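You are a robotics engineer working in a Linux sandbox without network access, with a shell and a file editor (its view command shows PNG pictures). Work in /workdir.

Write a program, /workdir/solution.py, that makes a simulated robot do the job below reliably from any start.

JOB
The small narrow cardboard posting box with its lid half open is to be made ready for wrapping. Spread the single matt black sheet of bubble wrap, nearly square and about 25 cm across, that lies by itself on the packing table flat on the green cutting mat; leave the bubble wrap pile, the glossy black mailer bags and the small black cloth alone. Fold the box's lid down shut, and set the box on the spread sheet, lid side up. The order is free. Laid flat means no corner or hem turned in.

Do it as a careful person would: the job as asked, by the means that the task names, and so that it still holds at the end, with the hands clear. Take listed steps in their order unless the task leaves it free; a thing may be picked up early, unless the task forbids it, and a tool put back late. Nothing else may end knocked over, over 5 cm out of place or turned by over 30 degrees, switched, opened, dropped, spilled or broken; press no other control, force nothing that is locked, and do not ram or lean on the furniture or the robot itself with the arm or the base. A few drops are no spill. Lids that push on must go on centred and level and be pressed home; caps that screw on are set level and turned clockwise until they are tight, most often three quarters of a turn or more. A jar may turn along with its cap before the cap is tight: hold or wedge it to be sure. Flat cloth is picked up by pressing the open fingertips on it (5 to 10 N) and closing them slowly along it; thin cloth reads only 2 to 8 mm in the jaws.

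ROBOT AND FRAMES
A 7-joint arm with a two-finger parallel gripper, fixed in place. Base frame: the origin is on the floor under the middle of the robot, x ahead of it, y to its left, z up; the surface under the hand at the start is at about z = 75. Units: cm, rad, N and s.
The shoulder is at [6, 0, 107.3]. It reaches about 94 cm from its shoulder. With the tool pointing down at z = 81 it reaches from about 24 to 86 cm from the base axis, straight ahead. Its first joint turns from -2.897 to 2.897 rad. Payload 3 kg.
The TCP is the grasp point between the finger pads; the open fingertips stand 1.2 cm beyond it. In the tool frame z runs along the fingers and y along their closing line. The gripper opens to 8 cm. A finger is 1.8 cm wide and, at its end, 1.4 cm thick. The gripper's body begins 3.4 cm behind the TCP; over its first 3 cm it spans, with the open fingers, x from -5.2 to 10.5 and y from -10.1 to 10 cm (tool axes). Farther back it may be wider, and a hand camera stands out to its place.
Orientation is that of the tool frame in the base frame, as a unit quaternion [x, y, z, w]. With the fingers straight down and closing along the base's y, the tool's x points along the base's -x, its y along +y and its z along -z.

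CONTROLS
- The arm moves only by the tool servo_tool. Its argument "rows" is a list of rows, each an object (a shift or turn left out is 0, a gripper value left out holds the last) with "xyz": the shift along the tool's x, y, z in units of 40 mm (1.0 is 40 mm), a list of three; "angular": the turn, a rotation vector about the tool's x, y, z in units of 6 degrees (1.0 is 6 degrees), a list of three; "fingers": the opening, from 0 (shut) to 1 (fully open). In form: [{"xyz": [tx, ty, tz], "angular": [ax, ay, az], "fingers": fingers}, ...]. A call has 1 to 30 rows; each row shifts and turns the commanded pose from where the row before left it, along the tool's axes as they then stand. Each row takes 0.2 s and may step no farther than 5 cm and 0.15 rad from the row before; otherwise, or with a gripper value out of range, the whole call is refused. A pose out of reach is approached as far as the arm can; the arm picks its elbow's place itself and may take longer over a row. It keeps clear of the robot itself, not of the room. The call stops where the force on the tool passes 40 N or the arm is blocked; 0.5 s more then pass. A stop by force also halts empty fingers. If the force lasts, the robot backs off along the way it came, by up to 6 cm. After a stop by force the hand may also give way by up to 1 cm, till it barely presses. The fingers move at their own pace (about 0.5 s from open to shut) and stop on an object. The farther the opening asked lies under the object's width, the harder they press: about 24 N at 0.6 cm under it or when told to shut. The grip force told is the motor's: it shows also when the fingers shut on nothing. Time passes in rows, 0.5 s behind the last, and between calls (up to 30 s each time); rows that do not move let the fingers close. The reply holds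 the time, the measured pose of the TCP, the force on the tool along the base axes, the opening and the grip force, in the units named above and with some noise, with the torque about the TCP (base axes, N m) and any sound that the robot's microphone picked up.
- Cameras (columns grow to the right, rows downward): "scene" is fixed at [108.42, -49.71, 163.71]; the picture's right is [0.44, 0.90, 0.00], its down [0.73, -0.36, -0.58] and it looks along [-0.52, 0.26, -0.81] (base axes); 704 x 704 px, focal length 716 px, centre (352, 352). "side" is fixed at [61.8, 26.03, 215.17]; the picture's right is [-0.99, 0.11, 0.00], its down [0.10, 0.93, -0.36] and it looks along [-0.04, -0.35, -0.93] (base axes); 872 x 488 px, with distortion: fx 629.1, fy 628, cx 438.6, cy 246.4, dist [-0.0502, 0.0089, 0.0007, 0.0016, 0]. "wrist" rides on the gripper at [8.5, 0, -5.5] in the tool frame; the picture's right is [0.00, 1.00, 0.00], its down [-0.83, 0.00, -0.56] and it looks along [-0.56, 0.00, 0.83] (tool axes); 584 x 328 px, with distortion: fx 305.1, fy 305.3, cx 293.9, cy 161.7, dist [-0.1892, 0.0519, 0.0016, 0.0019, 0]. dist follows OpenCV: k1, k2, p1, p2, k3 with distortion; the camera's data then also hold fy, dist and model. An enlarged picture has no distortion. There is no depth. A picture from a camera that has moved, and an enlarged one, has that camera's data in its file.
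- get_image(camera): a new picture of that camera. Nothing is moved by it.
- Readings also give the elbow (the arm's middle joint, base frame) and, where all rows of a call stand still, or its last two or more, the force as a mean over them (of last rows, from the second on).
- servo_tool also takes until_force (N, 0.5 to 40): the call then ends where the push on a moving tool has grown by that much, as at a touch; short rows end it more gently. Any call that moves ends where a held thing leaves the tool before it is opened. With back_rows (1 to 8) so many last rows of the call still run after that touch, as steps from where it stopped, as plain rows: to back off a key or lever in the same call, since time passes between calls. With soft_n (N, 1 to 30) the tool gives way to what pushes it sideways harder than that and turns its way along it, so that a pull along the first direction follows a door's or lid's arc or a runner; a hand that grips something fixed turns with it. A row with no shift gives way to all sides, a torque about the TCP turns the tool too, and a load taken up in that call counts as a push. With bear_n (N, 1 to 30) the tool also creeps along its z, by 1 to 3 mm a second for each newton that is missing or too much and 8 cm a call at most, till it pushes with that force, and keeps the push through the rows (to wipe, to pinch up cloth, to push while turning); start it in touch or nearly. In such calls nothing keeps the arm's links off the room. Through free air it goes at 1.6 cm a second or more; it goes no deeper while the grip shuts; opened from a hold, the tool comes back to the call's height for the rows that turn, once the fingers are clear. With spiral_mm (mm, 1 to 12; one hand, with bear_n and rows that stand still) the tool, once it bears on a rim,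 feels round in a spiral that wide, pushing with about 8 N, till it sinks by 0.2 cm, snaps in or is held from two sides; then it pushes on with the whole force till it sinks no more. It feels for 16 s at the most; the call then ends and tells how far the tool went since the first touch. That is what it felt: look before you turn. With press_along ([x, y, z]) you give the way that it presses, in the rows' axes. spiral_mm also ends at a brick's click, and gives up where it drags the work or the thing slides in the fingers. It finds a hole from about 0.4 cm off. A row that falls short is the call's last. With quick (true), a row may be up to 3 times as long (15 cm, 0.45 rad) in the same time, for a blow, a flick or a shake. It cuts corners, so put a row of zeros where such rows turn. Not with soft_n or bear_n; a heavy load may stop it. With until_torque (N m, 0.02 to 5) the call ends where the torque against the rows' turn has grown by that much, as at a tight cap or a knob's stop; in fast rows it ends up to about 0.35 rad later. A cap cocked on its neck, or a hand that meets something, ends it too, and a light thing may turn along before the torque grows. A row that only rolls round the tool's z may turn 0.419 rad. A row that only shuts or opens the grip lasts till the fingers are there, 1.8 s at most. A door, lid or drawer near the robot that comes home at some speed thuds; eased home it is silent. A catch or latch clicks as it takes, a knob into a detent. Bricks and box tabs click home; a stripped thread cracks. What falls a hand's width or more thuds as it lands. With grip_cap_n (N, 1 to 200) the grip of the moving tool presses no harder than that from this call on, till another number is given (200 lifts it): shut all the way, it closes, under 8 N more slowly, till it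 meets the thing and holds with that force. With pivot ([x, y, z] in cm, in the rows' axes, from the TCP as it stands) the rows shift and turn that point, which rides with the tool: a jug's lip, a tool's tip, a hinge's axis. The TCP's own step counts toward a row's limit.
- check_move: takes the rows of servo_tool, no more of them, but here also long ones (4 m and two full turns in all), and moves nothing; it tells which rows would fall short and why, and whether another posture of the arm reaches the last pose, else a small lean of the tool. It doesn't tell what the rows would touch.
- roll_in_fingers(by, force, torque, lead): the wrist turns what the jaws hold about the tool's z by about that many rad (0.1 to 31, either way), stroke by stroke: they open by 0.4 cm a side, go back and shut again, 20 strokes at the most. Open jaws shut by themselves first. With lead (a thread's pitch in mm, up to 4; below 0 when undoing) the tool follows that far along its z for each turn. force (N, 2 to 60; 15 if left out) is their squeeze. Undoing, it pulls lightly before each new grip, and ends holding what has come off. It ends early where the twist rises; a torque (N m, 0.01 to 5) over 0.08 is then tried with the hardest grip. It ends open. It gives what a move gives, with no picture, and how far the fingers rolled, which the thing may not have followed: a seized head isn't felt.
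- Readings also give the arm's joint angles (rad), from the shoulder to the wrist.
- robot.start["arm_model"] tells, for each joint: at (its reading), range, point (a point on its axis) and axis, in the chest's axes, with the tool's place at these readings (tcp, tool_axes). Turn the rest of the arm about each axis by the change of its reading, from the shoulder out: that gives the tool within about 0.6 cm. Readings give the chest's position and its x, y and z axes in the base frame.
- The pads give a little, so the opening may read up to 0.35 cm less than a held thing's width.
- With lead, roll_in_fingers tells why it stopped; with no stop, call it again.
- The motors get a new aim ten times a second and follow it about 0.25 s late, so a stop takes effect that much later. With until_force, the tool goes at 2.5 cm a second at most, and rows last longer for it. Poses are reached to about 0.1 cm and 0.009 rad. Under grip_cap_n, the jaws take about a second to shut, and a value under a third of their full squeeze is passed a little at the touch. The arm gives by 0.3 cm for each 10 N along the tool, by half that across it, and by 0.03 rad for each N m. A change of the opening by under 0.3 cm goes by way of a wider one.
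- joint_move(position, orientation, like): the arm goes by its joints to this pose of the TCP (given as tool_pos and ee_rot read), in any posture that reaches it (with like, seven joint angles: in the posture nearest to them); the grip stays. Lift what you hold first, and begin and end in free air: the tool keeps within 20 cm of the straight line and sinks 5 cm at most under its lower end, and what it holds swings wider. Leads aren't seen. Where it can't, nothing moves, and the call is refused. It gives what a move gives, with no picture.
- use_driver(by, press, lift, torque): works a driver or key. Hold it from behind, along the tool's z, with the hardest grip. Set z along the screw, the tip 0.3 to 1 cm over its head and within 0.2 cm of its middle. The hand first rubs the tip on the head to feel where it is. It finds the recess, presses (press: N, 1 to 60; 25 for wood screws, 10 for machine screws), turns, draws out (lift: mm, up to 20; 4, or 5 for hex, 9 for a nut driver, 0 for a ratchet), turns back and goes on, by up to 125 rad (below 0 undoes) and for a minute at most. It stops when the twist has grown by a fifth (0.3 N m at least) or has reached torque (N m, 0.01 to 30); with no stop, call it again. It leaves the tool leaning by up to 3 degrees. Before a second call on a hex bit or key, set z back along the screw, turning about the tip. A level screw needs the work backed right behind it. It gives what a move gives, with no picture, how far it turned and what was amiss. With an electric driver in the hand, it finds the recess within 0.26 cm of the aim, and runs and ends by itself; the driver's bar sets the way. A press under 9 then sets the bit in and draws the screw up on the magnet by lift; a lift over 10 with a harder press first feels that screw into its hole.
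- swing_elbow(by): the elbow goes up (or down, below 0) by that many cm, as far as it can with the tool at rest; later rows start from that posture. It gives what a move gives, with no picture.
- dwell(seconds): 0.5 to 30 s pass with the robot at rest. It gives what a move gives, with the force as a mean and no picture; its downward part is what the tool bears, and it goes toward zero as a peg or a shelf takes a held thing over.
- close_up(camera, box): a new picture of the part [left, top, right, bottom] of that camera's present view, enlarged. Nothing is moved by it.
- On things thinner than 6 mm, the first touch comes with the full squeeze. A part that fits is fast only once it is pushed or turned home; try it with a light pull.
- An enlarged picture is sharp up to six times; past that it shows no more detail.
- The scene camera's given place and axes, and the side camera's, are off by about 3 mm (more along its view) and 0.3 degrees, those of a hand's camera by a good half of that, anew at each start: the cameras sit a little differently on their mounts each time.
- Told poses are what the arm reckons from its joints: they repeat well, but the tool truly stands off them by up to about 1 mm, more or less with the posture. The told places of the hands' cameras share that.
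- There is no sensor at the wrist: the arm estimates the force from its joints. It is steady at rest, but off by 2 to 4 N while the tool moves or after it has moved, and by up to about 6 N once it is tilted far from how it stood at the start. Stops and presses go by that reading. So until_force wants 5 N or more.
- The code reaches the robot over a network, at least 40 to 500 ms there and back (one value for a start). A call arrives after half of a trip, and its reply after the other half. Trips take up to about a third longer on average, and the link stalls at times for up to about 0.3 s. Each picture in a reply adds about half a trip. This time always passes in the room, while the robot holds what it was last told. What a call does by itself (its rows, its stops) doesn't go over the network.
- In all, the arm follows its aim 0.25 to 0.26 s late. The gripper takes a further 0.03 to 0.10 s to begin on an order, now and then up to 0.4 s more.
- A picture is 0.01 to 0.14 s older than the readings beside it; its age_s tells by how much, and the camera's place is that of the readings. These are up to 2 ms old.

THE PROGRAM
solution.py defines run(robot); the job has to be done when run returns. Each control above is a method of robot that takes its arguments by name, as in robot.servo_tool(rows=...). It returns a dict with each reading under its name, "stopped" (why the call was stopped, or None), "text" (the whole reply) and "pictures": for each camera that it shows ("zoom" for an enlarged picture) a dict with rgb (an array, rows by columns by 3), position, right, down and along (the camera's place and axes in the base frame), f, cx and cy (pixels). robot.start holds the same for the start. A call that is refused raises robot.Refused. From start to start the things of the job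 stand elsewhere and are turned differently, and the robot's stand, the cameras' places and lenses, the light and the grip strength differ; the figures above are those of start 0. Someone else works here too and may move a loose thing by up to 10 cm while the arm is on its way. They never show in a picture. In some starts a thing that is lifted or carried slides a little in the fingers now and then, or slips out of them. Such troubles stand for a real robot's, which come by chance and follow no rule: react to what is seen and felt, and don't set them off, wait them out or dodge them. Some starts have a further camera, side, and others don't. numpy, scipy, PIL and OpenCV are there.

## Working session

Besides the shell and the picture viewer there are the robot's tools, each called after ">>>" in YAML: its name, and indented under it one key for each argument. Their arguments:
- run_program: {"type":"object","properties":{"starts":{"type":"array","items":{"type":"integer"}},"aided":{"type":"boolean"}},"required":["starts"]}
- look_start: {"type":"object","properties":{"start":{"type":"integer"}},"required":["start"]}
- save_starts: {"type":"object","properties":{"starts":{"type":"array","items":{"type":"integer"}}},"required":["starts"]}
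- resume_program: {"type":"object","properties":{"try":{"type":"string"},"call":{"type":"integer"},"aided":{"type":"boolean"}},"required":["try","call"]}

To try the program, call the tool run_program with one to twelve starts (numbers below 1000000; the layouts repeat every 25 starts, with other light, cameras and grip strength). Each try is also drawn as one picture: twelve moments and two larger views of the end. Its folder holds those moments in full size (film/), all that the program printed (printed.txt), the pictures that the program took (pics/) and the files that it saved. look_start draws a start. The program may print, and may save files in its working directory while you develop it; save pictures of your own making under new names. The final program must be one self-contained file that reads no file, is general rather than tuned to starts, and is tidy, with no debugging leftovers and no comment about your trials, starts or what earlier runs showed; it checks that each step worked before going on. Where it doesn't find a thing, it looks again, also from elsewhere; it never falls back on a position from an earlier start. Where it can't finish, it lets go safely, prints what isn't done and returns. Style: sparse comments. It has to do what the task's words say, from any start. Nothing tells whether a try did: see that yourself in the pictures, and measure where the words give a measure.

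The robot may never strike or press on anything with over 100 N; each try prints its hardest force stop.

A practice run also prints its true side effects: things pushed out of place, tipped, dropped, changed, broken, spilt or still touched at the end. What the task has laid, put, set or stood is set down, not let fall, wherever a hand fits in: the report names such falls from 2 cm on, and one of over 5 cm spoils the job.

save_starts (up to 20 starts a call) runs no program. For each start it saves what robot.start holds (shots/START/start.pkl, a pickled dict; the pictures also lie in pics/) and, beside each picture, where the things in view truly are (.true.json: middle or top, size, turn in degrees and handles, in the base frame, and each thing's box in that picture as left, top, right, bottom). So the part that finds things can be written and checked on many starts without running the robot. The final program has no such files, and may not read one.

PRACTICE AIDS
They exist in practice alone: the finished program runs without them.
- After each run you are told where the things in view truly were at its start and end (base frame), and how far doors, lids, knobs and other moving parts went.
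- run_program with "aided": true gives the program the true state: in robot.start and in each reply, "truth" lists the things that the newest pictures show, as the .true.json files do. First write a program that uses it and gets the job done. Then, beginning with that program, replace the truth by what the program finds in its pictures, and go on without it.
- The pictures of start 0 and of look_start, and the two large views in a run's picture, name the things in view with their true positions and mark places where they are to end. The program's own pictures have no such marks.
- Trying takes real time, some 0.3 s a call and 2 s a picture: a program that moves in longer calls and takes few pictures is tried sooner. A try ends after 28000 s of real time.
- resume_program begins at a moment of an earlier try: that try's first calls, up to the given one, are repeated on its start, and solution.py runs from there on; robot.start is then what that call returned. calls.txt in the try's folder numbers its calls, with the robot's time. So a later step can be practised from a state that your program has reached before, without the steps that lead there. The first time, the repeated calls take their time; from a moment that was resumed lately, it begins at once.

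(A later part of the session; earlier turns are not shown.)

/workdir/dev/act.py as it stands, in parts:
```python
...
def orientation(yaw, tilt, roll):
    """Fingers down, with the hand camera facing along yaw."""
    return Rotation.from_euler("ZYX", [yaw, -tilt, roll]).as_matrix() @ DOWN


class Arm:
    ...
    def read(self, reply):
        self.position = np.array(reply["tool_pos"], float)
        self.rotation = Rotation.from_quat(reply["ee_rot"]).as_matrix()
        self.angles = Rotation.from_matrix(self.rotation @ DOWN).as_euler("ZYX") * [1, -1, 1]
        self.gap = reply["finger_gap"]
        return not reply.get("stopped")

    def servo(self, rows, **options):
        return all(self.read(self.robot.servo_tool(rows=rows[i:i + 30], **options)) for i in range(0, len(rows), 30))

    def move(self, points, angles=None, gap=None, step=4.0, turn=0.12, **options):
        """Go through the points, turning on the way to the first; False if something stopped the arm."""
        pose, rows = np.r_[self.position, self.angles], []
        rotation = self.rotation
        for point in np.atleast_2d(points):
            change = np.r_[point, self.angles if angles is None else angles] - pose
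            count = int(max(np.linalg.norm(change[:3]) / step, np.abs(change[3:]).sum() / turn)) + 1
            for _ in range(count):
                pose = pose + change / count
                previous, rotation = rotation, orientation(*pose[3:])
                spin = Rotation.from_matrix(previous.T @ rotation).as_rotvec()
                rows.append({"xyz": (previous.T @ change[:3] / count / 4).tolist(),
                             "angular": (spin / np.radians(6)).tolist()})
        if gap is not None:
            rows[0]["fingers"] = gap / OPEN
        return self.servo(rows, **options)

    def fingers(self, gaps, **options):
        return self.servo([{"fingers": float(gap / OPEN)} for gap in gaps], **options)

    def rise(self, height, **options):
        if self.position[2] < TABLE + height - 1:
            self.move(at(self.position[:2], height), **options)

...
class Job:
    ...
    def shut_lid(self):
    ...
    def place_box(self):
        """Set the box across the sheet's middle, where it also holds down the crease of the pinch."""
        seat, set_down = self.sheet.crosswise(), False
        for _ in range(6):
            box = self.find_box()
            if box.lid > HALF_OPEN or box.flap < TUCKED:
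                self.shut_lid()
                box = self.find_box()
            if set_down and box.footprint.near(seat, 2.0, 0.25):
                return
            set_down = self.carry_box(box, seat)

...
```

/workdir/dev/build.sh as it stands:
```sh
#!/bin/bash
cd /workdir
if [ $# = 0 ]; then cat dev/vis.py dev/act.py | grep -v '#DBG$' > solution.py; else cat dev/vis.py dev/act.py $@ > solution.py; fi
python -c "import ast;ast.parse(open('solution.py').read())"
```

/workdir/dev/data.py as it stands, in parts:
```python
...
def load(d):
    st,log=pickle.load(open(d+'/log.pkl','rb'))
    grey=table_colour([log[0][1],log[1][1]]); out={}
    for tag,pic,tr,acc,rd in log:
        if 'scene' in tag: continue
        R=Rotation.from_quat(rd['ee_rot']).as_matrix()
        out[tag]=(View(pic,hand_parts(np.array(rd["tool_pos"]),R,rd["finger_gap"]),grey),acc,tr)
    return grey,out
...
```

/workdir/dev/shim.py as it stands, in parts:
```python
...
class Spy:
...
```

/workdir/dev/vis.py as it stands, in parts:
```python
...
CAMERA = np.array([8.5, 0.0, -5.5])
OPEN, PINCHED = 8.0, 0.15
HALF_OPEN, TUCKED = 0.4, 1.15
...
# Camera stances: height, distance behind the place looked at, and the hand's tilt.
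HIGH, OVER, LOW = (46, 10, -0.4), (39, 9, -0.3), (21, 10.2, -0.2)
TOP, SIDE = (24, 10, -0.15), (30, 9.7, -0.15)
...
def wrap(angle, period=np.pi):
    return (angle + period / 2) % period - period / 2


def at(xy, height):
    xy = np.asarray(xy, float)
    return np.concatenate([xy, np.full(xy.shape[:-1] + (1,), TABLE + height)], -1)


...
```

View /workdir/runs/024_start65/film.png

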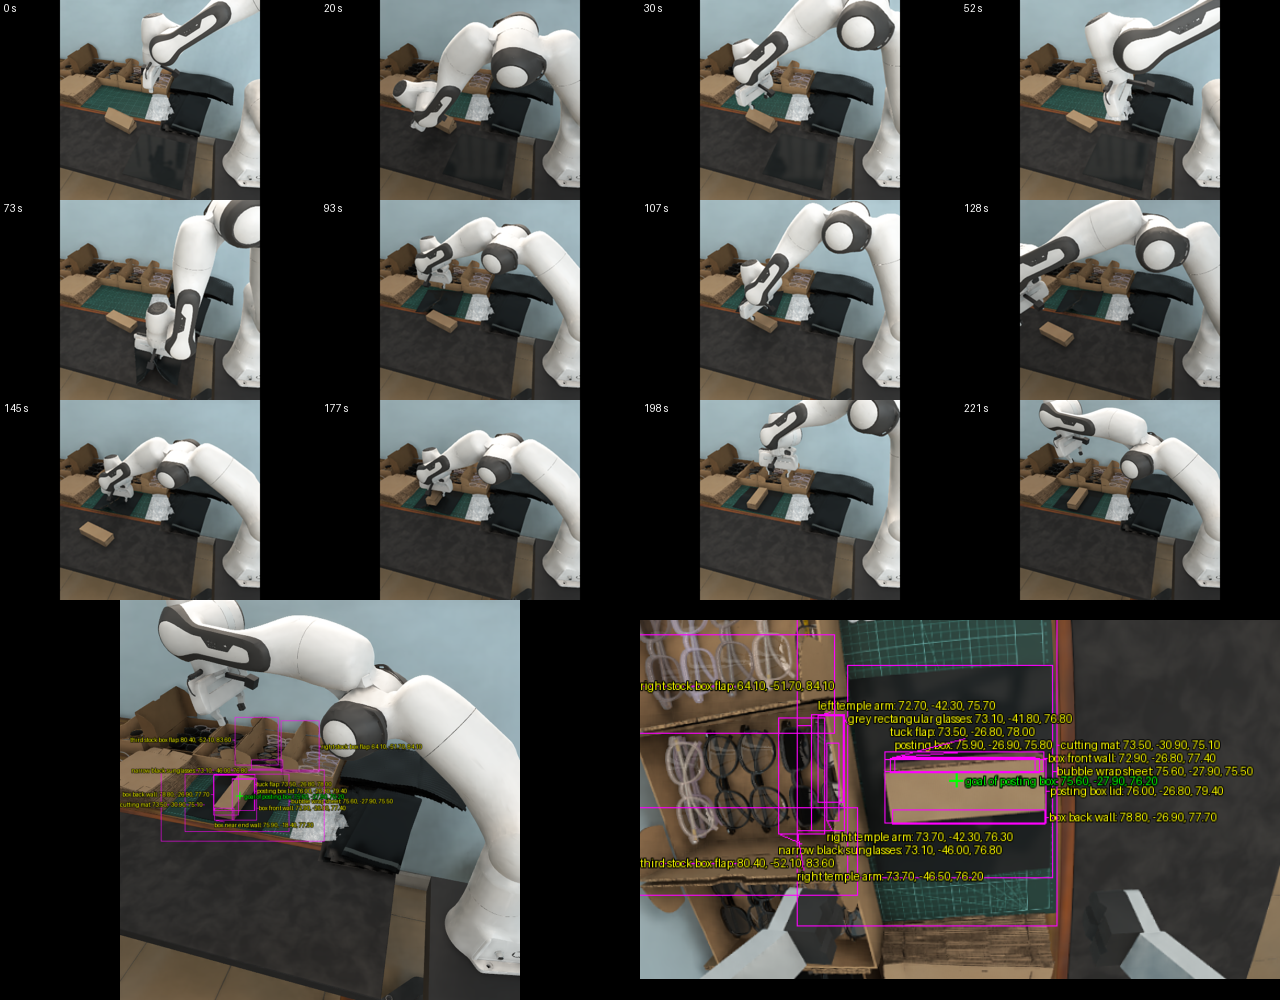

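```bash
cd /workdir && sed -n '/set down \[74.45/,$p' runs/024_start65/trace.txt | grep -v track | cut -c1-190 | sed 's/stopped in row.*got/STOP/' ; echo; sed -n '/carried/,$p' runs/024_start63/trace.txt | grep -v 'track\|move look' | cut -c1-170 | sed 's/stopped in row.*got/STOP/'
```

```text
   >> set down [74.45  1.54 76.96] 6.08
63 fingers carry_box 122.6 [74.46, 1.54, 76.96] [1.8, 1.0, 1.2] 8.0 None []
64 move rise 124.7 [74.41, 1.53, 86.95] [0.1, 0.3, -2.1] 8.0 None []
65 move look 125.7 [72.07, 2.13, 92.35] [1.2, 0.0, -1.1] 8.0 None []
66 PIC find_box 
67 move look 127.6 [74.71, 10.72, 98.29] [-1.0, 1.1, 1.6] 8.0 None []
68 PIC find_box 
69 move look 130.0 [68.31, -13.46, 98.2] [1.9, 1.6, 0.7] 8.0 None []
70 PIC find_box 
   >> box [74.49  1.6 ] [ 75.1   4.6 103.8] [0.94, 0.94, 0.92]
71 move look 133.5 [71.91, -26.71, 106.18] [-0.8, 0.9, -0.8] 8.0 None []
72 PIC find_sheet 
   >> sheet [ 74.49 -26.73] 6.6 [24.2  22.65] [1. 1. 1. 1.]
73 move touch 137.8 [74.61, -26.68, 82.1] [0.3, 1.0, 1.3] 8.0 None []
74 move touch 140.3 [74.42, -26.81, 77.52] [0.4, 0.0, 1.4] 8.0 None []
75 move touch 141.9 [74.47, -26.8, 76.85] [0.8, 0.1, 2.9] 8.0 stopped in row 5: the force on the tool changed by as much as was asked; the commanded pose now lies on the row's line, as far a
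76 fingers slide_sheet 143.0 [74.48, -26.81, 76.85] [0.2, 0.6, 3.4] 8.0 None []
77 move slide_sheet 145.1 [75.92, -27.27, 76.8] [-2.8, 2.3, 6.4] 8.0 None []
78 move rise 146.3 [75.83, -27.25, 86.68] [0.0, 0.0, -0.4] 8.0 None []
79 move look 150.4 [71.99, -26.81, 106.33] [-0.5, 0.9, -0.3] 8.0 None []
80 PIC find_sheet 
   >> sheet [ 76.05 -27.15] -0.2 [24.17 22.46] [1. 1. 1. 1.]
81 move look 154.3 [72.38, 2.13, 92.37] [-1.4, 1.4, -1.0] 8.0 None []
82 PIC find_box 
83 move look 156.2 [74.62, 10.86, 98.26] [-0.4, -0.9, 0.0] 8.0 None []
84 PIC find_box 
85 move look 158.5 [68.34, -13.34, 98.34] [0.9, 2.3, 0.5] 8.0 None []
86 PIC find_box 
   >> box [74.48  1.61] [ 75.2   5.1 106. ] [0.94, 0.95, 0.9]
87 move carry_box 162.4 [74.51, 1.67, 82.94] [-0.4, 1.9, 0.2] 8.0 None []
88 PIC carry_box 
89 move carry_box 165.9 [74.44, 1.52, 76.93] [0.8, 0.8, 0.0] 8.0 None []
90 fingers carry_box 169.8 [74.4, 1.62, 76.98] [1.8, 0.1, -0.3] 6.08 None []
91 move carry_box 171.0 [74.52, 1.58, 79.5] [0.6, -0.1, -2.0] 6.08 None []
92 move carry_box 177.1 [75.98, -27.16, 80.81] [-0.2, 2.0, 0.2] 6.08 None []
93 move carry_box 180.5 [76.04, -27.16, 77.06] [1.2, 1.5, 1.6] 6.08 None []
   >> set down [ 76.04 -27.16  77.06] 6.08
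94 fingers carry_box 181.9 [76.04, -27.16, 77.06] [1.2, 1.3, 1.4] 8.0 None []
95 move rise 184.0 [76.01, -27.21, 86.99] [-0.5, 0.5, -1.4] 8.0 None []
96 move look 185.2 [76.02, -24.7, 92.33] [0.6, 1.2, 0.1] 8.0 None []
97 PIC find_box 
98 move look 187.1 [80.98, -24.88, 95.6] [-1.0, 2.2, 0.8] 8.0 None []
99 PIC find_box 
100 move look 189.8 [59.94, -25.01, 98.38] [0.4, 0.7, -0.8] 8.0 None []
101 PIC find_box 
   >> box [ 76.08 -27.05] [ -0.4   7.2 106. ] [0.91, 0.8, 0.87]
102 move look 193.3 [76.1, -24.75, 92.21] [0.2, 0.8, -1.0] 8.0 None []
103 PIC find_box 
104 move look 195.6 [81.15, -24.75, 95.65] [0.4, -0.8, -0.6] 8.0 None []
105 PIC find_box 
106 move look 198.2 [59.99, -24.88, 98.28] [1.3, 0.2, -0.9] 8.0 None []
107 PIC find_box 
   >> box [ 76.1  -27.05] [ -0.4   7.5 106. ] [0.91, 0.83, 0.9]
108 move press_lid 202.7 [76.17, -27.13, 83.19] [-1.8, 1.5, 0.0] 0.0 None []
109 move press_lid 207.6 [76.21, -26.93, 80.73] [-0.5, 0.9, 0.0] 0.0 None []
110 move press_lid 208.8 [76.27, -26.97, 80.62] [-1.2, 1.7, 0.2] 0.0 stopped in row 3: the force on the tool changed by as much as was asked; the commanded pose now lies on the row's line, a
   >> press True 5.07
111 move rise 209.9 [76.18, -26.92, 86.96] [-0.7, -0.2, -0.2] 0.0 None []
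112 move look 210.9 [76.12, -24.69, 92.31] [0.2, 0.5, 0.5] 8.0 None []
113 PIC find_box 
114 move look 212.9 [81.09, -24.89, 95.54] [0.8, 0.2, 0.0] 8.0 None []
115 PIC find_box 
116 move look 215.5 [59.99, -24.82, 98.3] [2.4, -0.3, -1.5] 8.0 None []
117 PIC find_box 
   >> box [ 75.99 -27.02] [ -0.4   6.5 106. ] [0.83, 0.84, 0.91]
118 move look 220.7 [72.52, -26.84, 105.66] [-0.1, 1.5, 0.7] 8.0 None []
119 PIC find_sheet 
   >> sheet [ 75.98 -28.07] -1.9 [25.01 22.65] [1. 1. 1. 1.]

   >> carried [ 75.07 -16.81  92.99] 0.6
65 move touch 119.6 [75.14, -16.85, 82.05] [0.3, 0.3, 0.8] 0.6 None []
66 move touch 122.0 [75.15, -16.86, 77.59] [0.5, 1.7, -0.5] 0.6 None []
67 move touch 123.7 [75.19, -16.86, 76.89] [0.0, 0.7, 2.5] 0.6 stopped in row 5: the force on the tool changed by as much as was asked; the commanded pose now lies on the
68 fingers carry_sheet 127.3 [75.13, -16.87, 76.81] [0.9, 1.6, 3.6] 7.95 None []
69 fingers carry_sheet 128.3 [75.13, -16.87, 76.81] [0.8, 1.5, 3.5] 7.95 None []
70 move rise 129.4 [75.04, -16.8, 86.81] [-0.4, 1.0, -0.2] 7.98 None []
72 PIC find_sheet 
   >> sheet [ 73.37 -16.83] 13.2 [23.66 22.35] [1. 1. 1. 1.]
73 move touch 137.3 [73.47, -16.72, 82.09] [0.6, 1.4, -0.4] 7.98 None []
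74 move touch 139.6 [73.31, -16.95, 77.62] [0.2, 0.2, 0.6] 7.98 None []
75 move touch 141.5 [73.47, -16.87, 76.83] [1.7, 0.5, 1.8] 7.98 stopped in row 6: the force on the tool changed by as much as was asked; the commanded pose now lies on th
76 fingers slide_sheet 142.5 [73.41, -16.93, 76.82] [1.7, 1.4, 3.2] 7.98 None []
77 move slide_sheet 145.5 [75.01, -16.84, 76.83] [0.5, 1.0, 4.8] 7.98 None []
78 move rise 146.7 [75.01, -16.74, 86.68] [1.8, 2.0, -0.8] 7.98 None []
80 PIC find_sheet 
   >> sheet [ 75.06 -16.99] 1.1 [23.61 22.09] [1. 1. 1. 1.]
82 PIC find_box 
84 PIC find_box 
86 PIC find_box 
   >> box [78.95 12.91] [ 22.2   0.  106. ] [0.95, 0.93, 0.91]
87 move carry_box 161.9 [79.01, 12.9, 82.96] [1.3, 1.6, 0.1] 7.98 None []
88 PIC carry_box 
89 move carry_box 165.1 [78.93, 12.91, 76.99] [0.5, -0.2, 0.1] 7.98 None []
90 fingers carry_box 168.3 [78.93, 12.91, 77.0] [1.1, 0.1, -0.4] 6.09 None []
91 move carry_box 169.5 [78.91, 12.81, 79.49] [0.4, 0.9, 0.1] 6.09 None []
92 move carry_box 174.5 [75.18, -16.99, 81.05] [0.0, 1.0, -1.0] 6.09 None []
93 move carry_box 177.9 [75.2, -16.98, 76.96] [-0.4, 1.0, 0.1] 6.09 None ['heard: thud']
   >> set down [ 75.2  -16.98  76.96] 6.09
94 fingers carry_box 179.3 [75.2, -17.02, 76.96] [-0.6, 0.8, 0.0] 8.01 None []
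95 move rise 181.2 [75.13, -17.02, 86.94] [0.7, 0.4, -0.3] 8.01 None []
97 PIC find_box 
99 PIC find_box 
101 PIC find_box 
   >> box [ 75.07 -17.04] [  1.2   0.  106. ] [0.89, 0.83, 0.9]
103 PIC find_box 
105 PIC find_box 
107 PIC find_box 
   >> box [ 75.05 -17.07] [  1.2   0.  106. ] [0.92, 0.82, 0.87]
108 move press_lid 197.8 [75.07, -17.11, 83.2] [0.9, 0.3, 0.8] 0.0 None []
109 move press_lid 201.9 [75.15, -17.21, 80.79] [1.4, 1.2, -0.2] 0.0 None []
110 move press_lid 203.4 [75.15, -17.14, 80.6] [0.3, 1.1, 0.0] 0.0 stopped in row 5: the force on the tool changed by as much as was asked; the commanded pose now lies on
   >> press True 5.05
111 move rise 204.4 [75.13, -17.09, 86.9] [2.2, 0.8, -0.4] 0.0 None []
113 PIC find_box 
115 PIC find_box 
117 PIC find_box 
   >> box [ 75.09 -16.99] [ 1.2  0.  95.1] [0.9, 0.83, 0.9]
119 PIC find_sheet 
   >> sheet [ 75.07 -16.67] -0.1 [24.37 21.76] [1. 1. 1. 1.]
```

```bash
cd /workdir && python - <<'E'
import pickle, numpy as np
from PIL import Image
rows=[]
for s in (63,65,58):
    _,log=pickle.load(open(f'runs/024_start{s}/log.pkl','rb'))
    p=[l[1]['rgb'] for l in log if l[0]=='find_sheet' and l[1]['position'][0]>60]
    rows.append(np.hstack([p[0],p[-2],p[-1]]))
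im=np.vstack(rows).astype(float)
Image.fromarray((255*(im/255)**0.65).astype(np.uint8)).save('pics/land24.png')
E
grep -h '>> sheet \[ *7' runs/024_start6[0-6]/trace.txt runs/022*/trace.txt runs/021*/trace.txt | head -60
```

```text
   >> sheet [ 75.63 -22.12] 5.5 [24.7  22.82] [1. 1. 1. 1.]
   >> sheet [ 75.93 -22.34] 0.6 [24.68 22.95] [1. 1. 1. 1.]
   >> sheet [ 76.01 -22.19] 0.5 [25.05 22.61] [1. 1. 1. 1.]
   >> sheet [ 76.85 -22.2 ] 2.4 [24.42 22.52] [1. 1. 1. 1.]
   >> sheet [ 76.07 -22.13] 0.0 [24.5  22.37] [1. 1. 1. 1.]
   >> sheet [ 76.2  -22.22] 0.0 [24.72 22.26] [1. 1. 1. 1.]
   >> sheet [ 77.01 -22.14] 2.9 [24.52 22.94] [1. 1. 1. 1.]
   >> sheet [ 75.8  -21.79] 0.3 [24.64 22.54] [1. 1. 1. 1.]
   >> sheet [ 75.81 -21.9 ] 0.6 [24.87 22.38] [1. 1. 1. 1.]
   >> sheet [ 73.37 -16.83] 13.2 [23.66 22.35] [1. 1. 1. 1.]
   >> sheet [ 75.06 -16.99] 1.1 [23.61 22.09] [1. 1. 1. 1.]
   >> sheet [ 75.07 -16.67] -0.1 [24.37 21.76] [1. 1. 1. 1.]
   >> sheet [ 75.3  -22.28] 2.8 [24.65 22.74] [1. 1. 1. 1.]
   >> sheet [ 75.78 -22.1 ] 0.6 [24.64 22.59] [1. 1. 1. 1.]
   >> sheet [ 75.89 -21.96] 0.9 [24.91 22.28] [1. 1. 1. 1.]
   >> sheet [ 74.41 -26.72] 7.4 [24.38 22.72] [1.   0.44 1.   0.99]
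   >> sheet [ 74.49 -26.73] 6.6 [24.2  22.65] [1. 1. 1. 1.]
   >> sheet [ 76.05 -27.15] -0.2 [24.17 22.46] [1. 1. 1. 1.]
   >> sheet [ 75.98 -28.07] -1.9 [25.01 22.65] [1. 1. 1. 1.]
   >> sheet [ 75.77 -27.49] 0.4 [24.55 22.68] [1. 1. 1. 1.]
   >> sheet [ 75.68 -27.46] 0.4 [24.82 22.52] [1. 1. 1. 1.]
   >> sheet [ 76.17 -22.2 ] 4.3 [24.23 22.52] [1. 1. 1. 1.]
   >> sheet [ 76.15 -21.76] 0.6 [24.22 22.36] [1. 1. 1. 1.]
   >> sheet [ 76.16 -21.61] 0.3 [24.67 22.07] [1. 1. 1. 1.]
   >> sheet [ 75.2  -21.58] 3.5 [23.56 22.18] [1. 1. 1. 1.]
   >> sheet [ 75.55 -21.61] 1.5 [23.6  22.07] [1. 1. 1. 1.]
   >> sheet [ 76.56 -22.22] -1.9 [24.92 21.99] [1. 1. 1. 1.]
   >> sheet [ 74.86 -22.23] 3.0 [24.48 23.28] [1. 1. 1. 1.]
   >> sheet [ 76.21 -22.18] 1.1 [24.38 23.71] [1.   1.   1.   0.89]
   >> sheet [ 75.19 -22.81] -2.0 [25.64 22.84] [1. 1. 1. 1.]
   >> sheet [ 75.21 -22.36] 6.8 [23.91 23.11] [1. 1. 1. 1.]
   >> sheet [ 76.32 -22.7 ] 0.4 [23.9  23.05] [1. 1. 1. 1.]
   >> sheet [ 76.31 -22.62] -0.9 [25.41 22.71] [1. 1. 1. 1.]
   >> sheet [ 76.13 -27.16] 1.8 [24.4  22.41] [1. 1. 1. 1.]
   >> sheet [ 77.79 -27.2 ] 1.8 [24.6  22.13] [1. 1. 1. 1.]
   >> sheet [ 74.5  -21.62] 3.5 [24.14 22.1 ] [1. 1. 1. 1.]
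   >> sheet [ 75.55 -21.72] 0.8 [24.13 22.07] [1. 1. 1. 1.]
   >> sheet [ 77.64 -22.86] -0.2 [24.5 22. ] [1. 1. 1. 1.]
   >> sheet [ 75.56 -22.49] 0.7 [24.96 23.1 ] [1.   1.   1.   0.91]
   >> sheet [ 75.82 -22.01] -0.4 [24.96 23.41] [1.   1.   0.88 0.68]
   >> sheet [ 75.94 -21.94] -0.6 [25.24 23.04] [1.   1.   0.97 0.83]
   >> sheet [ 75.77 -22.12] 1.5 [24.4  22.32] [1. 1. 1. 1.]
   >> sheet [ 76.48 -22.12] 1.5 [24.65 22.09] [1. 1. 1. 1.]
```

View /workdir/pics/land24.png

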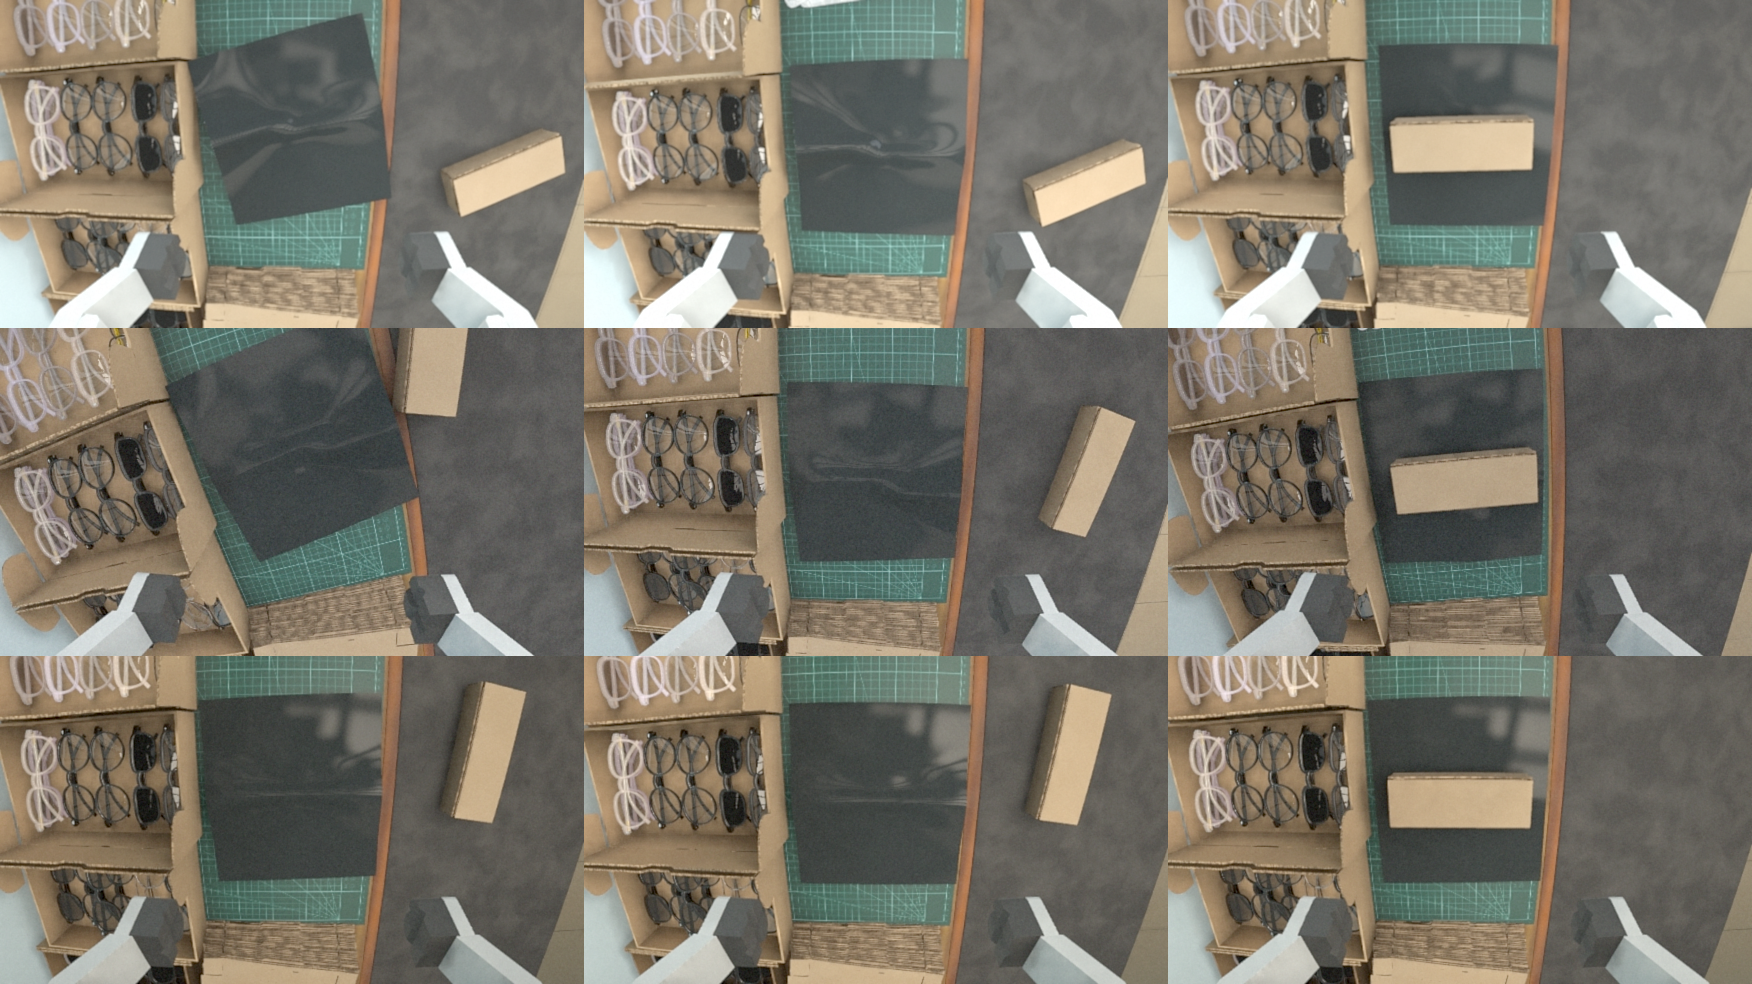

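```bash
cd /workdir && python - <<'E'
import pickle, numpy as np, glob
from scipy.spatial.transform import Rotation
DOWN = np.diag([-1.0, 1.0, -1.0])
for d in sorted(glob.glob('runs/024*')):
    _,log=pickle.load(open(d+'/log.pkl','rb'))
    out=[]
    for l in log:
        a=Rotation.from_matrix(Rotation.from_quat(l[4]['ee_rot']).as_matrix()@DOWN).as_euler('ZYX')*[1,-1,1]
        if l[0]=='find_sheet' and l[4]['tool_pos'][0]>60: out.append((np.round(l[4]['tool_pos'],0).tolist(),a.round(2).tolist()))
    print(d[-2:],out)
E
sed -n '/carried/,/>> sheet/p' runs/024_start65/trace.txt | cut -c1-250
```

```text
58 [([73.0, -22.0, 106.0], [0.01, -0.3, 0.0]), ([73.0, -22.0, 106.0], [-0.0, -0.3, -0.01]), ([73.0, -22.0, 106.0], [0.0, -0.3, 0.0])]
60 [([73.0, -22.0, 106.0], [0.01, -0.3, 0.0]), ([73.0, -22.0, 106.0], [0.0, -0.3, 0.0]), ([73.0, -22.0, 106.0], [0.0, -0.29, -0.0])]
61 [([74.0, -22.0, 106.0], [-0.0, -0.3, 0.0]), ([74.0, -22.0, 105.0], [-0.1, -0.29, -0.0]), ([74.0, -22.0, 106.0], [0.01, -0.3, 0.0])]
62 [([73.0, -22.0, 106.0], [-0.0, -0.3, 0.01]), ([75.0, -22.0, 105.0], [-0.12, -0.28, 0.0]), ([73.0, -22.0, 106.0], [0.01, -0.31, -0.0])]
63 [([73.0, -17.0, 106.0], [0.0, -0.3, -0.0]), ([71.0, -17.0, 106.0], [0.0, -0.3, -0.0]), ([73.0, -17.0, 106.0], [-0.0, -0.3, -0.01])]
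64 [([73.0, -22.0, 106.0], [-0.0, -0.3, 0.0]), ([73.0, -22.0, 106.0], [0.0, -0.3, 0.0]), ([73.0, -22.0, 106.0], [0.0, -0.3, -0.0])]
65 [([74.0, -27.0, 103.0], [-0.28, -0.25, -0.0]), ([72.0, -27.0, 106.0], [0.0, -0.3, 0.0]), ([72.0, -27.0, 106.0], [0.0, -0.3, 0.0]), ([73.0, -27.0, 106.0], [-0.1, -0.29, -0.0])]
66 [([73.0, -27.0, 104.0], [-0.15, -0.27, 0.0]), ([72.0, -27.0, 106.0], [-0.1, -0.29, 0.0])]
   >> carried [ 76.   -27.19  92.84] 0.6
42 move touch 83.0 [76.02, -27.27, 81.98] [-0.2, 1.9, 0.7] 0.6 None []
43 move touch 85.4 [76.02, -27.26, 77.54] [-0.4, 1.5, 1.6] 0.6 None []
44 move touch 87.0 [76.0, -27.26, 76.88] [-0.4, 0.9, 2.7] 0.6 stopped in row 4: the force on the tool changed by as much as was asked; the commanded pose now lies on the row's line, as far along as the tool got []
45 fingers carry_sheet 90.5 [75.98, -27.25, 76.86] [-0.2, 0.1, 4.0] 7.94 None []
46 fingers carry_sheet 91.5 [75.98, -27.25, 76.86] [-0.2, 0.2, 3.9] 7.94 None []
47 move rise 92.8 [75.89, -27.23, 86.77] [0.3, 0.9, -0.3] 7.96 None []
48 move look 96.3 [73.96, -27.18, 102.85] [1.5, 0.2, -0.3] 7.96 None []
49 PIC find_sheet 
   >> sheet [ 74.41 -26.72] 7.4 [24.38 22.72] [1.   0.44 1.   0.99]
```

```bash
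cd /workdir && sed -n 44,52p runs/024_start65/calls.txt; cat > dev/e12.py <<'E'


def log(*a): pass
def run(robot):
    arm = Arm(robot)
    print(arm.position, arm.angles, robot.start.get('joint_angles'), [k for k in robot.start])
    st = robot.servo_tool
    class R:
        def servo_tool(s, **k):
            o = st(**k); print(len(k['rows']), o['text'], o['stopped']); return o
    arm.robot = R()
    angles = (0, -0.3, 0)
    eye = at(np.array([76.0 - 9, -27.2]), 39)
    for _ in range(2):
        arm.move(eye - orientation(*angles) @ CAMERA, angles, OPEN)
        print(arm.position, arm.angles, eye - orientation(*angles) @ CAMERA)
E
dev/build.sh dev/e12.py
```

```text
44 87.0 s servo_tool
45 90.5 s servo_tool
46 91.5 s servo_tool
47 92.8 s servo_tool
48 96.3 s servo_tool
49 96.4 s get_image
50 99.3 s servo_tool
51 99.5 s get_image
52 101.1 s servo_tool
```

>>> resume_program:
  try: "runs/024_start65"
  call: 47

```text
start 65: the program ran to its end; ended at 97 s after 2 calls; force stops 0; side effects: none; picture: runs/025_start65/film.png
truly, at the start (base frame, cm): bubble wrap sheet middle [41.0, 6.0, 75.2], its own corners [[53.7, 17.0, 75.2], [28.7, 17.5, 75.2], [28.3, -5.0, 75.2], [53.3, -5.5, 75.2]], 100% lying open; cutting mat top [77.0, -27.0, 75.2], turned -180.0 degrees; posting box lid middle [66.4, -8.0, 80.7], turned to 45.6 degrees (shut 90.0, open 0.0); posting box middle [66.1, -8.9, 75.1], turned -107.0 degrees; lid ear middle [58.5, -6.6, 79.4], turned to 90.0 degrees (shut 0.0, open 90.0); tuck flap middle [65.5, -10.8, 81.7], turned to 90.0 degrees (shut 0.0, open 105.0); corner tab middle [57.9, -7.8, 76.9], turned to 90.0 degrees (shut 0.0, open 90.0); box near end wall middle [58.1, -6.4, 76.6], turned to 90.0 degrees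 (shut 0.0, open 90.0); corner tab middle [58.7, -5.1, 76.9], turned to 90.0 degrees (shut 0.0, open 90.0); clear plastic bag middle [48.5, -26.3, 75.8], its own corners [[50.9, -15.3, 75.9], [42.0, -17.3, 76.2], [46.2, -37.7, 75.3], [55.2, -35.9, 75.9]], 100% lying open; clear plastic bag middle [48.7, -26.5, 75.5], its own corners [[49.2, -15.4, 75.4], [40.8, -18.8, 76.4], [48.2, -38.2, 75.3], [56.8, -35.0, 75.9]], 100% lying open; clear plastic bag middle [51.3, -26.1, 75.3], its own corners [[54.8, -15.5, 75.5], [45.7, -16.4, 75.1], [47.8, -37.3, 75.1], [57.0, -36.4, 75.5]], 100% lying open; box front wall middle [65.2, -11.7, 76.8], turned to 90.0 degrees (shut 0.0, open 90.0); clear plastic bag middle [48.2, -30.0, 76.1], its own corners [[47.5, -18.9, 76.1], [39.5, -23.2, 76.5], [49.1, -41.7, 76.1], [57.2, -37.5, 76.2]], 100% lying open; box back wall middle [67.0, -6.1, 76.9], turned to 90.0 degrees (shut 0.0, open 90.0); black mailer pile middle [35.5, -26.0, 75.8], turned 173.0 degrees
truly, at the end (base frame, cm): bubble wrap sheet middle [74.3, -26.6, 75.7], its own corners [[84.5, -13.7, 75.5], [61.0, -16.8, 75.4], [63.5, -38.9, 76.9], [88.1, -35.9, 75.4]], 100% lying open; cutting mat top [77.0, -27.0, 75.2], turned -180.0 degrees; posting box lid middle [65.9, -9.6, 78.7], turned to 90.0 degrees (shut 90.0, open 0.0); cutting mat middle [73.5, -30.9, 75.1], turned -180.0 degrees; grey rectangular glasses middle [73.1, -41.8, 76.8], turned -180.0 degrees; box far end wall middle [73.9, -12.3, 76.6], turned to 90.0 degrees (shut 0.0, open 90.0); right temple arm middle [73.7, -42.3, 76.3], turned to 87.6 degrees (shut 88.0, open 0.0); tuck flap middle [65.2, -12.0, 77.4], turned to 105.0 degrees (shut 0.0, open 105.0); box front wall middle [65.0, -12.5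, 76.8], turned to 90.0 degrees (shut 0.0, open 90.0); left temple arm middle [72.7, -42.3, 75.7], turned to 85.0 degrees (shut 85.0, open 0.0); narrow black sunglasses middle [73.1, -46.0, 76.8], turned -180.0 degrees; third stock box flap middle [80.4, -52.1, 83.6], turned to 2.0 degrees (shut 90.0, open 0.0); right stock box flap middle [64.1, -51.7, 84.1], turned to -3.0 degrees (shut 90.0, open 0.0); right temple arm middle [73.7, -46.5, 76.2], turned to 87.6 degrees (shut 88.0, open 0.0); left temple arm middle [72.7, -46.5, 75.6], turned to 85.0 degrees (shut 85.0, open 0.0); second stock box flap middle [82.5, -53.0, 83.4], turned to 0.0 degrees (shut 90.0, open 0.0)
truly, parts that move: posting box lid turns from 90 (shut) to 0 (open) degrees: 45.6 at the start, 45.6 to 90 on the way, 90 at the end; lid ear turns from 0 (shut) to 90 (open) degrees: 90 at the start, 90 to 90 on the way, 90 at the end; tuck flap turns from 0 (shut) to 105 (open) degrees: 90 at the start, 90 to 105 on the way, 105 at the end; corner tab turns from 0 (shut) to 90 (open) degrees: 90 at the start, 90 to 90 on the way, 90 at the end; box near end wall turns from 0 (shut) to 90 (open) degrees: 90 at the start, 90 to 90 on the way, 90 at the end; corner tab turns from 0 (shut) to 90 (open) degrees: 90 at the start, 90 to 90 on the way, 90 at the end; box front wall turns from 0 (shut) to 90 (open) degrees: 90 at the start, 90 to 90 on the way, 90 at the end; box back wall turns from 0 (shut) to 90 (open) degrees: 90 at the start, 81.8 to 90 on the way, 90 at the end
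[ 75.89 -27.25  86.77] [-1.57786342e+00 -9.98874269e-06  2.82681795e-03] None ['stopped', 'text', 'clock', 'tool_pos', 'ee_rot', 'ft_force', 'wrist_torque', 'finger_gap', 'grasp_force', 'joint angles', 'elbow', "joints allow a turn about the tool's z of", 'chest position', 'chest axes', 'pictures', 'arm_model']
16 clock: 96.3
tool_pos: [73.99, -27.18, 102.8]
ee_rot: [0.137, 0.983, 0.018, -0.121]
ft_force: [1.6, 0.6, -0.2]
wrist_torque: [-0.24, 0.14, 0.14]
finger_gap: 7.96
grasp_force: 0.1
joint angles: [-0.367, 1.051, -0.023, 0.497, -0.003, 1.84, -0.103]
elbow: [35.39, -11.48, 115.9]
out of reach, approached as far as the arm can: row 14 (row 14: the arm is stretched; short by 1.1 cm and 0.087 rad)
joints allow a turn about the tool's z of: [2.269, -3.665]
chest position: [-0.01, -0.01, 107.29]
chest axes: [[1.0, 0.0, 0.0], [0.0, 1.0, 0.0], [0.0, 0.0, 1.0]] None
[ 73.99 -27.18 102.8 ] [-0.27667075 -0.24526398  0.00230287] [ 73.49499902 -27.2        106.23372755]
3 clock: 97.2
tool_pos: [73.66, -27.07, 103.3]
ee_rot: [0.118, 0.985, 0.015, -0.128]
ft_force: [0.9, 0.8, -0.4]
wrist_torque: [-0.2, 0.27, 0.14]
finger_gap: 7.96
grasp_force: 0.1
joint angles: [-0.363, 1.061, -0.023, 0.463, -0.017, 1.873, -0.14]
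elbow: [35.5, -11.41, 115.49]
out of reach, approached as far as the arm can: row 1 (row 1: the arm is stretched; short by 0.7 cm and 0.052 rad)
joints allow a turn about the tool's z of: [2.269, -3.491]
chest position: [-0.01, -0.01, 107.29]
chest axes: [[1.0, 0.0, 0.0], [0.0, 1.0, 0.0], [0.0, 0.0, 1.0]] None
[ 73.66 -27.07 103.3 ] [-0.23854586 -0.25837138 -0.00068008] [ 73.49499902 -27.2        106.23372755]
```

```bash
cd /workdir && cp dev/act.py dev/act_v2.py && cp dev/vis.py dev/vis_v2.py && python - <<'E'
v=open('dev/vis.py').read()
v=v.replace("(39, 9, -0.3)","(38, 13.5, -0.2)")
open('dev/vis.py','w').write(v)
a=open('dev/act.py').read()
a=a.replace('''turning on the way to the first; False if something stopped the arm."""''','''turning on the way to the first; False if the arm stopped or fell short."""''')
a=a.replace('''            rows[0]["fingers"] = gap / OPEN
        return self.servo(rows, **options)
''','''            rows[0]["fingers"] = gap / OPEN
        return self.servo(rows, **options) and np.linalg.norm(self.position - pose[:3]) < 1
''')
a=a.replace('''            if box.lid > HALF_OPEN or box.flap < TUCKED:
                self.shut_lid()''','''            if self.lid_shut and (box.lid > HALF_OPEN or box.flap < TUCKED):
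                self.shut_lid()''')
open('dev/act.py','w').write(a)
E
diff dev/act.py dev/act_v2.py; diff dev/vis.py dev/vis_v2.py
cat > dev/fault_move.py <<'E'


def _shove(s, what):
    arm = Arm.__new__(Arm); arm.robot = s._r; arm.favoured = 0; arm.read(s.last)
    home, ang, gap = arm.position.copy(), arm.angles.copy(), min(arm.gap, OPEN)
    arm.rise(16)
    if what in ('front', 'axis'):
        l = s.acc['posting box lid']; d = np.array(l['axis'][:2]); p = np.array(l['pivot'][:2]); c = np.array(l['centre'][:2])
        f = np.array([-d[1], d[0]]); f = f * np.sign(f @ (c - p)); c = p + 2.9 * f
        if what == 'front':
            yaw = np.arctan2(f[1], f[0]); a = (yaw, 0.25, 0); c = c + d * 1.0
            arm.move(at(c - f * 6.5, 16), a, 4.0); arm.move(at(c - f * 6.5, 3.4), a, step=2)
            arm.move(at(c + f * 2.5, 3.4), a, step=.6, until_force=12); arm.move(arm.position - np.append(f, 0) * 2, a, step=1)
        else:
            d = d * (1 if np.linalg.norm(c - d * 11) < np.linalg.norm(c + d * 11) else -1)
            a = (wrap(np.arctan2(d[1], d[0])), 0, 0)
            arm.move(at(c - d * 11, 16), a, 2.0); arm.move(at(c - d * 11, 3.0), a, step=2)
            arm.move(at(c - d * 4, 3.0), a, step=.6, until_force=12); arm.move(arm.position - np.append(d, 0) * 2, a, step=1)
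    else:
        c = np.array(s.acc['bubble wrap sheet']['centre'][:2]); d = np.array([3, 5]) if c[0] < 60 else np.array([-4.5, 3.5])
        arm.move(at(c, 16), (-1.5, 0, 0), OPEN); arm.move(at(c, 2.6), step=2); arm.move(at(c, .8), step=.3, until_force=5.5)
        arm.move(np.append(c + d, arm.position[2]), (-1.5 + 0.25, 0, 0), step=.4, turn=.03, bear_n=5)
    arm.rise(16)
    arm.move([home[0], home[1], max(home[2], 91)], ang, gap); arm.move(home, ang); arm.fingers([gap] * 2)
    log('FAULT moved', what)
_pic = Spy.get_image
def get_image(s, camera):
    names = [sys._getframe(i).f_code.co_name for i in range(2, 6)]
    tag = [n for n in names if n not in ('look', '<listcomp>', '<genexpr>')][0]
    cnt = s.__dict__.setdefault('cnt', {}); cnt[tag] = cnt.get(tag, 0) + 1
    if 'plan' not in s.__dict__ and 'posting box lid' in s.acc:
        x = s.acc['posting box lid']['centre'][0]
        s.plan = PLANS[0 if x < 66 else 1 if x < 71 else 2]
    plan = s.__dict__.get('plan', {})
    if (tag, cnt[tag], 'before') in plan: _shove(s, plan[tag, cnt[tag], 'before'])
    o = _pic(s, camera)
    if (tag, cnt[tag], 'after') in plan: _shove(s, plan[tag, cnt[tag], 'after'])
    return o
PLANS = [{('find_box', 3, 'before'): 'front', ('spread_sheet', 1, 'before'): 'sheet'},
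         {('fold_flap', 2, 'after'): 'front', ('carry_box', 2, 'before'): 'sheet'},
         {('find_box', 3, 'after'): 'front', ('carry_box', 1, 'before'): 'axis'}]
Spy.get_image = get_image
E
dev/build.sh dev/shim.py dev/fault_move.py
```

```text
29c29
<         """Go through the points, turning on the way to the first; False if the arm stopped or fell short."""
---
>         """Go through the points, turning on the way to the first; False if something stopped the arm."""
43c43
<         return self.servo(rows, **options) and np.linalg.norm(self.position - pose[:3]) < 1
---
>         return self.servo(rows, **options)
244c244
<             if self.lid_shut and (box.lid > HALF_OPEN or box.flap < TUCKED):
---
>             if box.lid > HALF_OPEN or box.flap < TUCKED:
26c26
< HIGH, OVER, LOW = (46, 10, -0.4), (38, 13.5, -0.2), (21, 10.2, -0.2)
---
> HIGH, OVER, LOW = (46, 10, -0.4), (39, 9, -0.3), (21, 10.2, -0.2)
```

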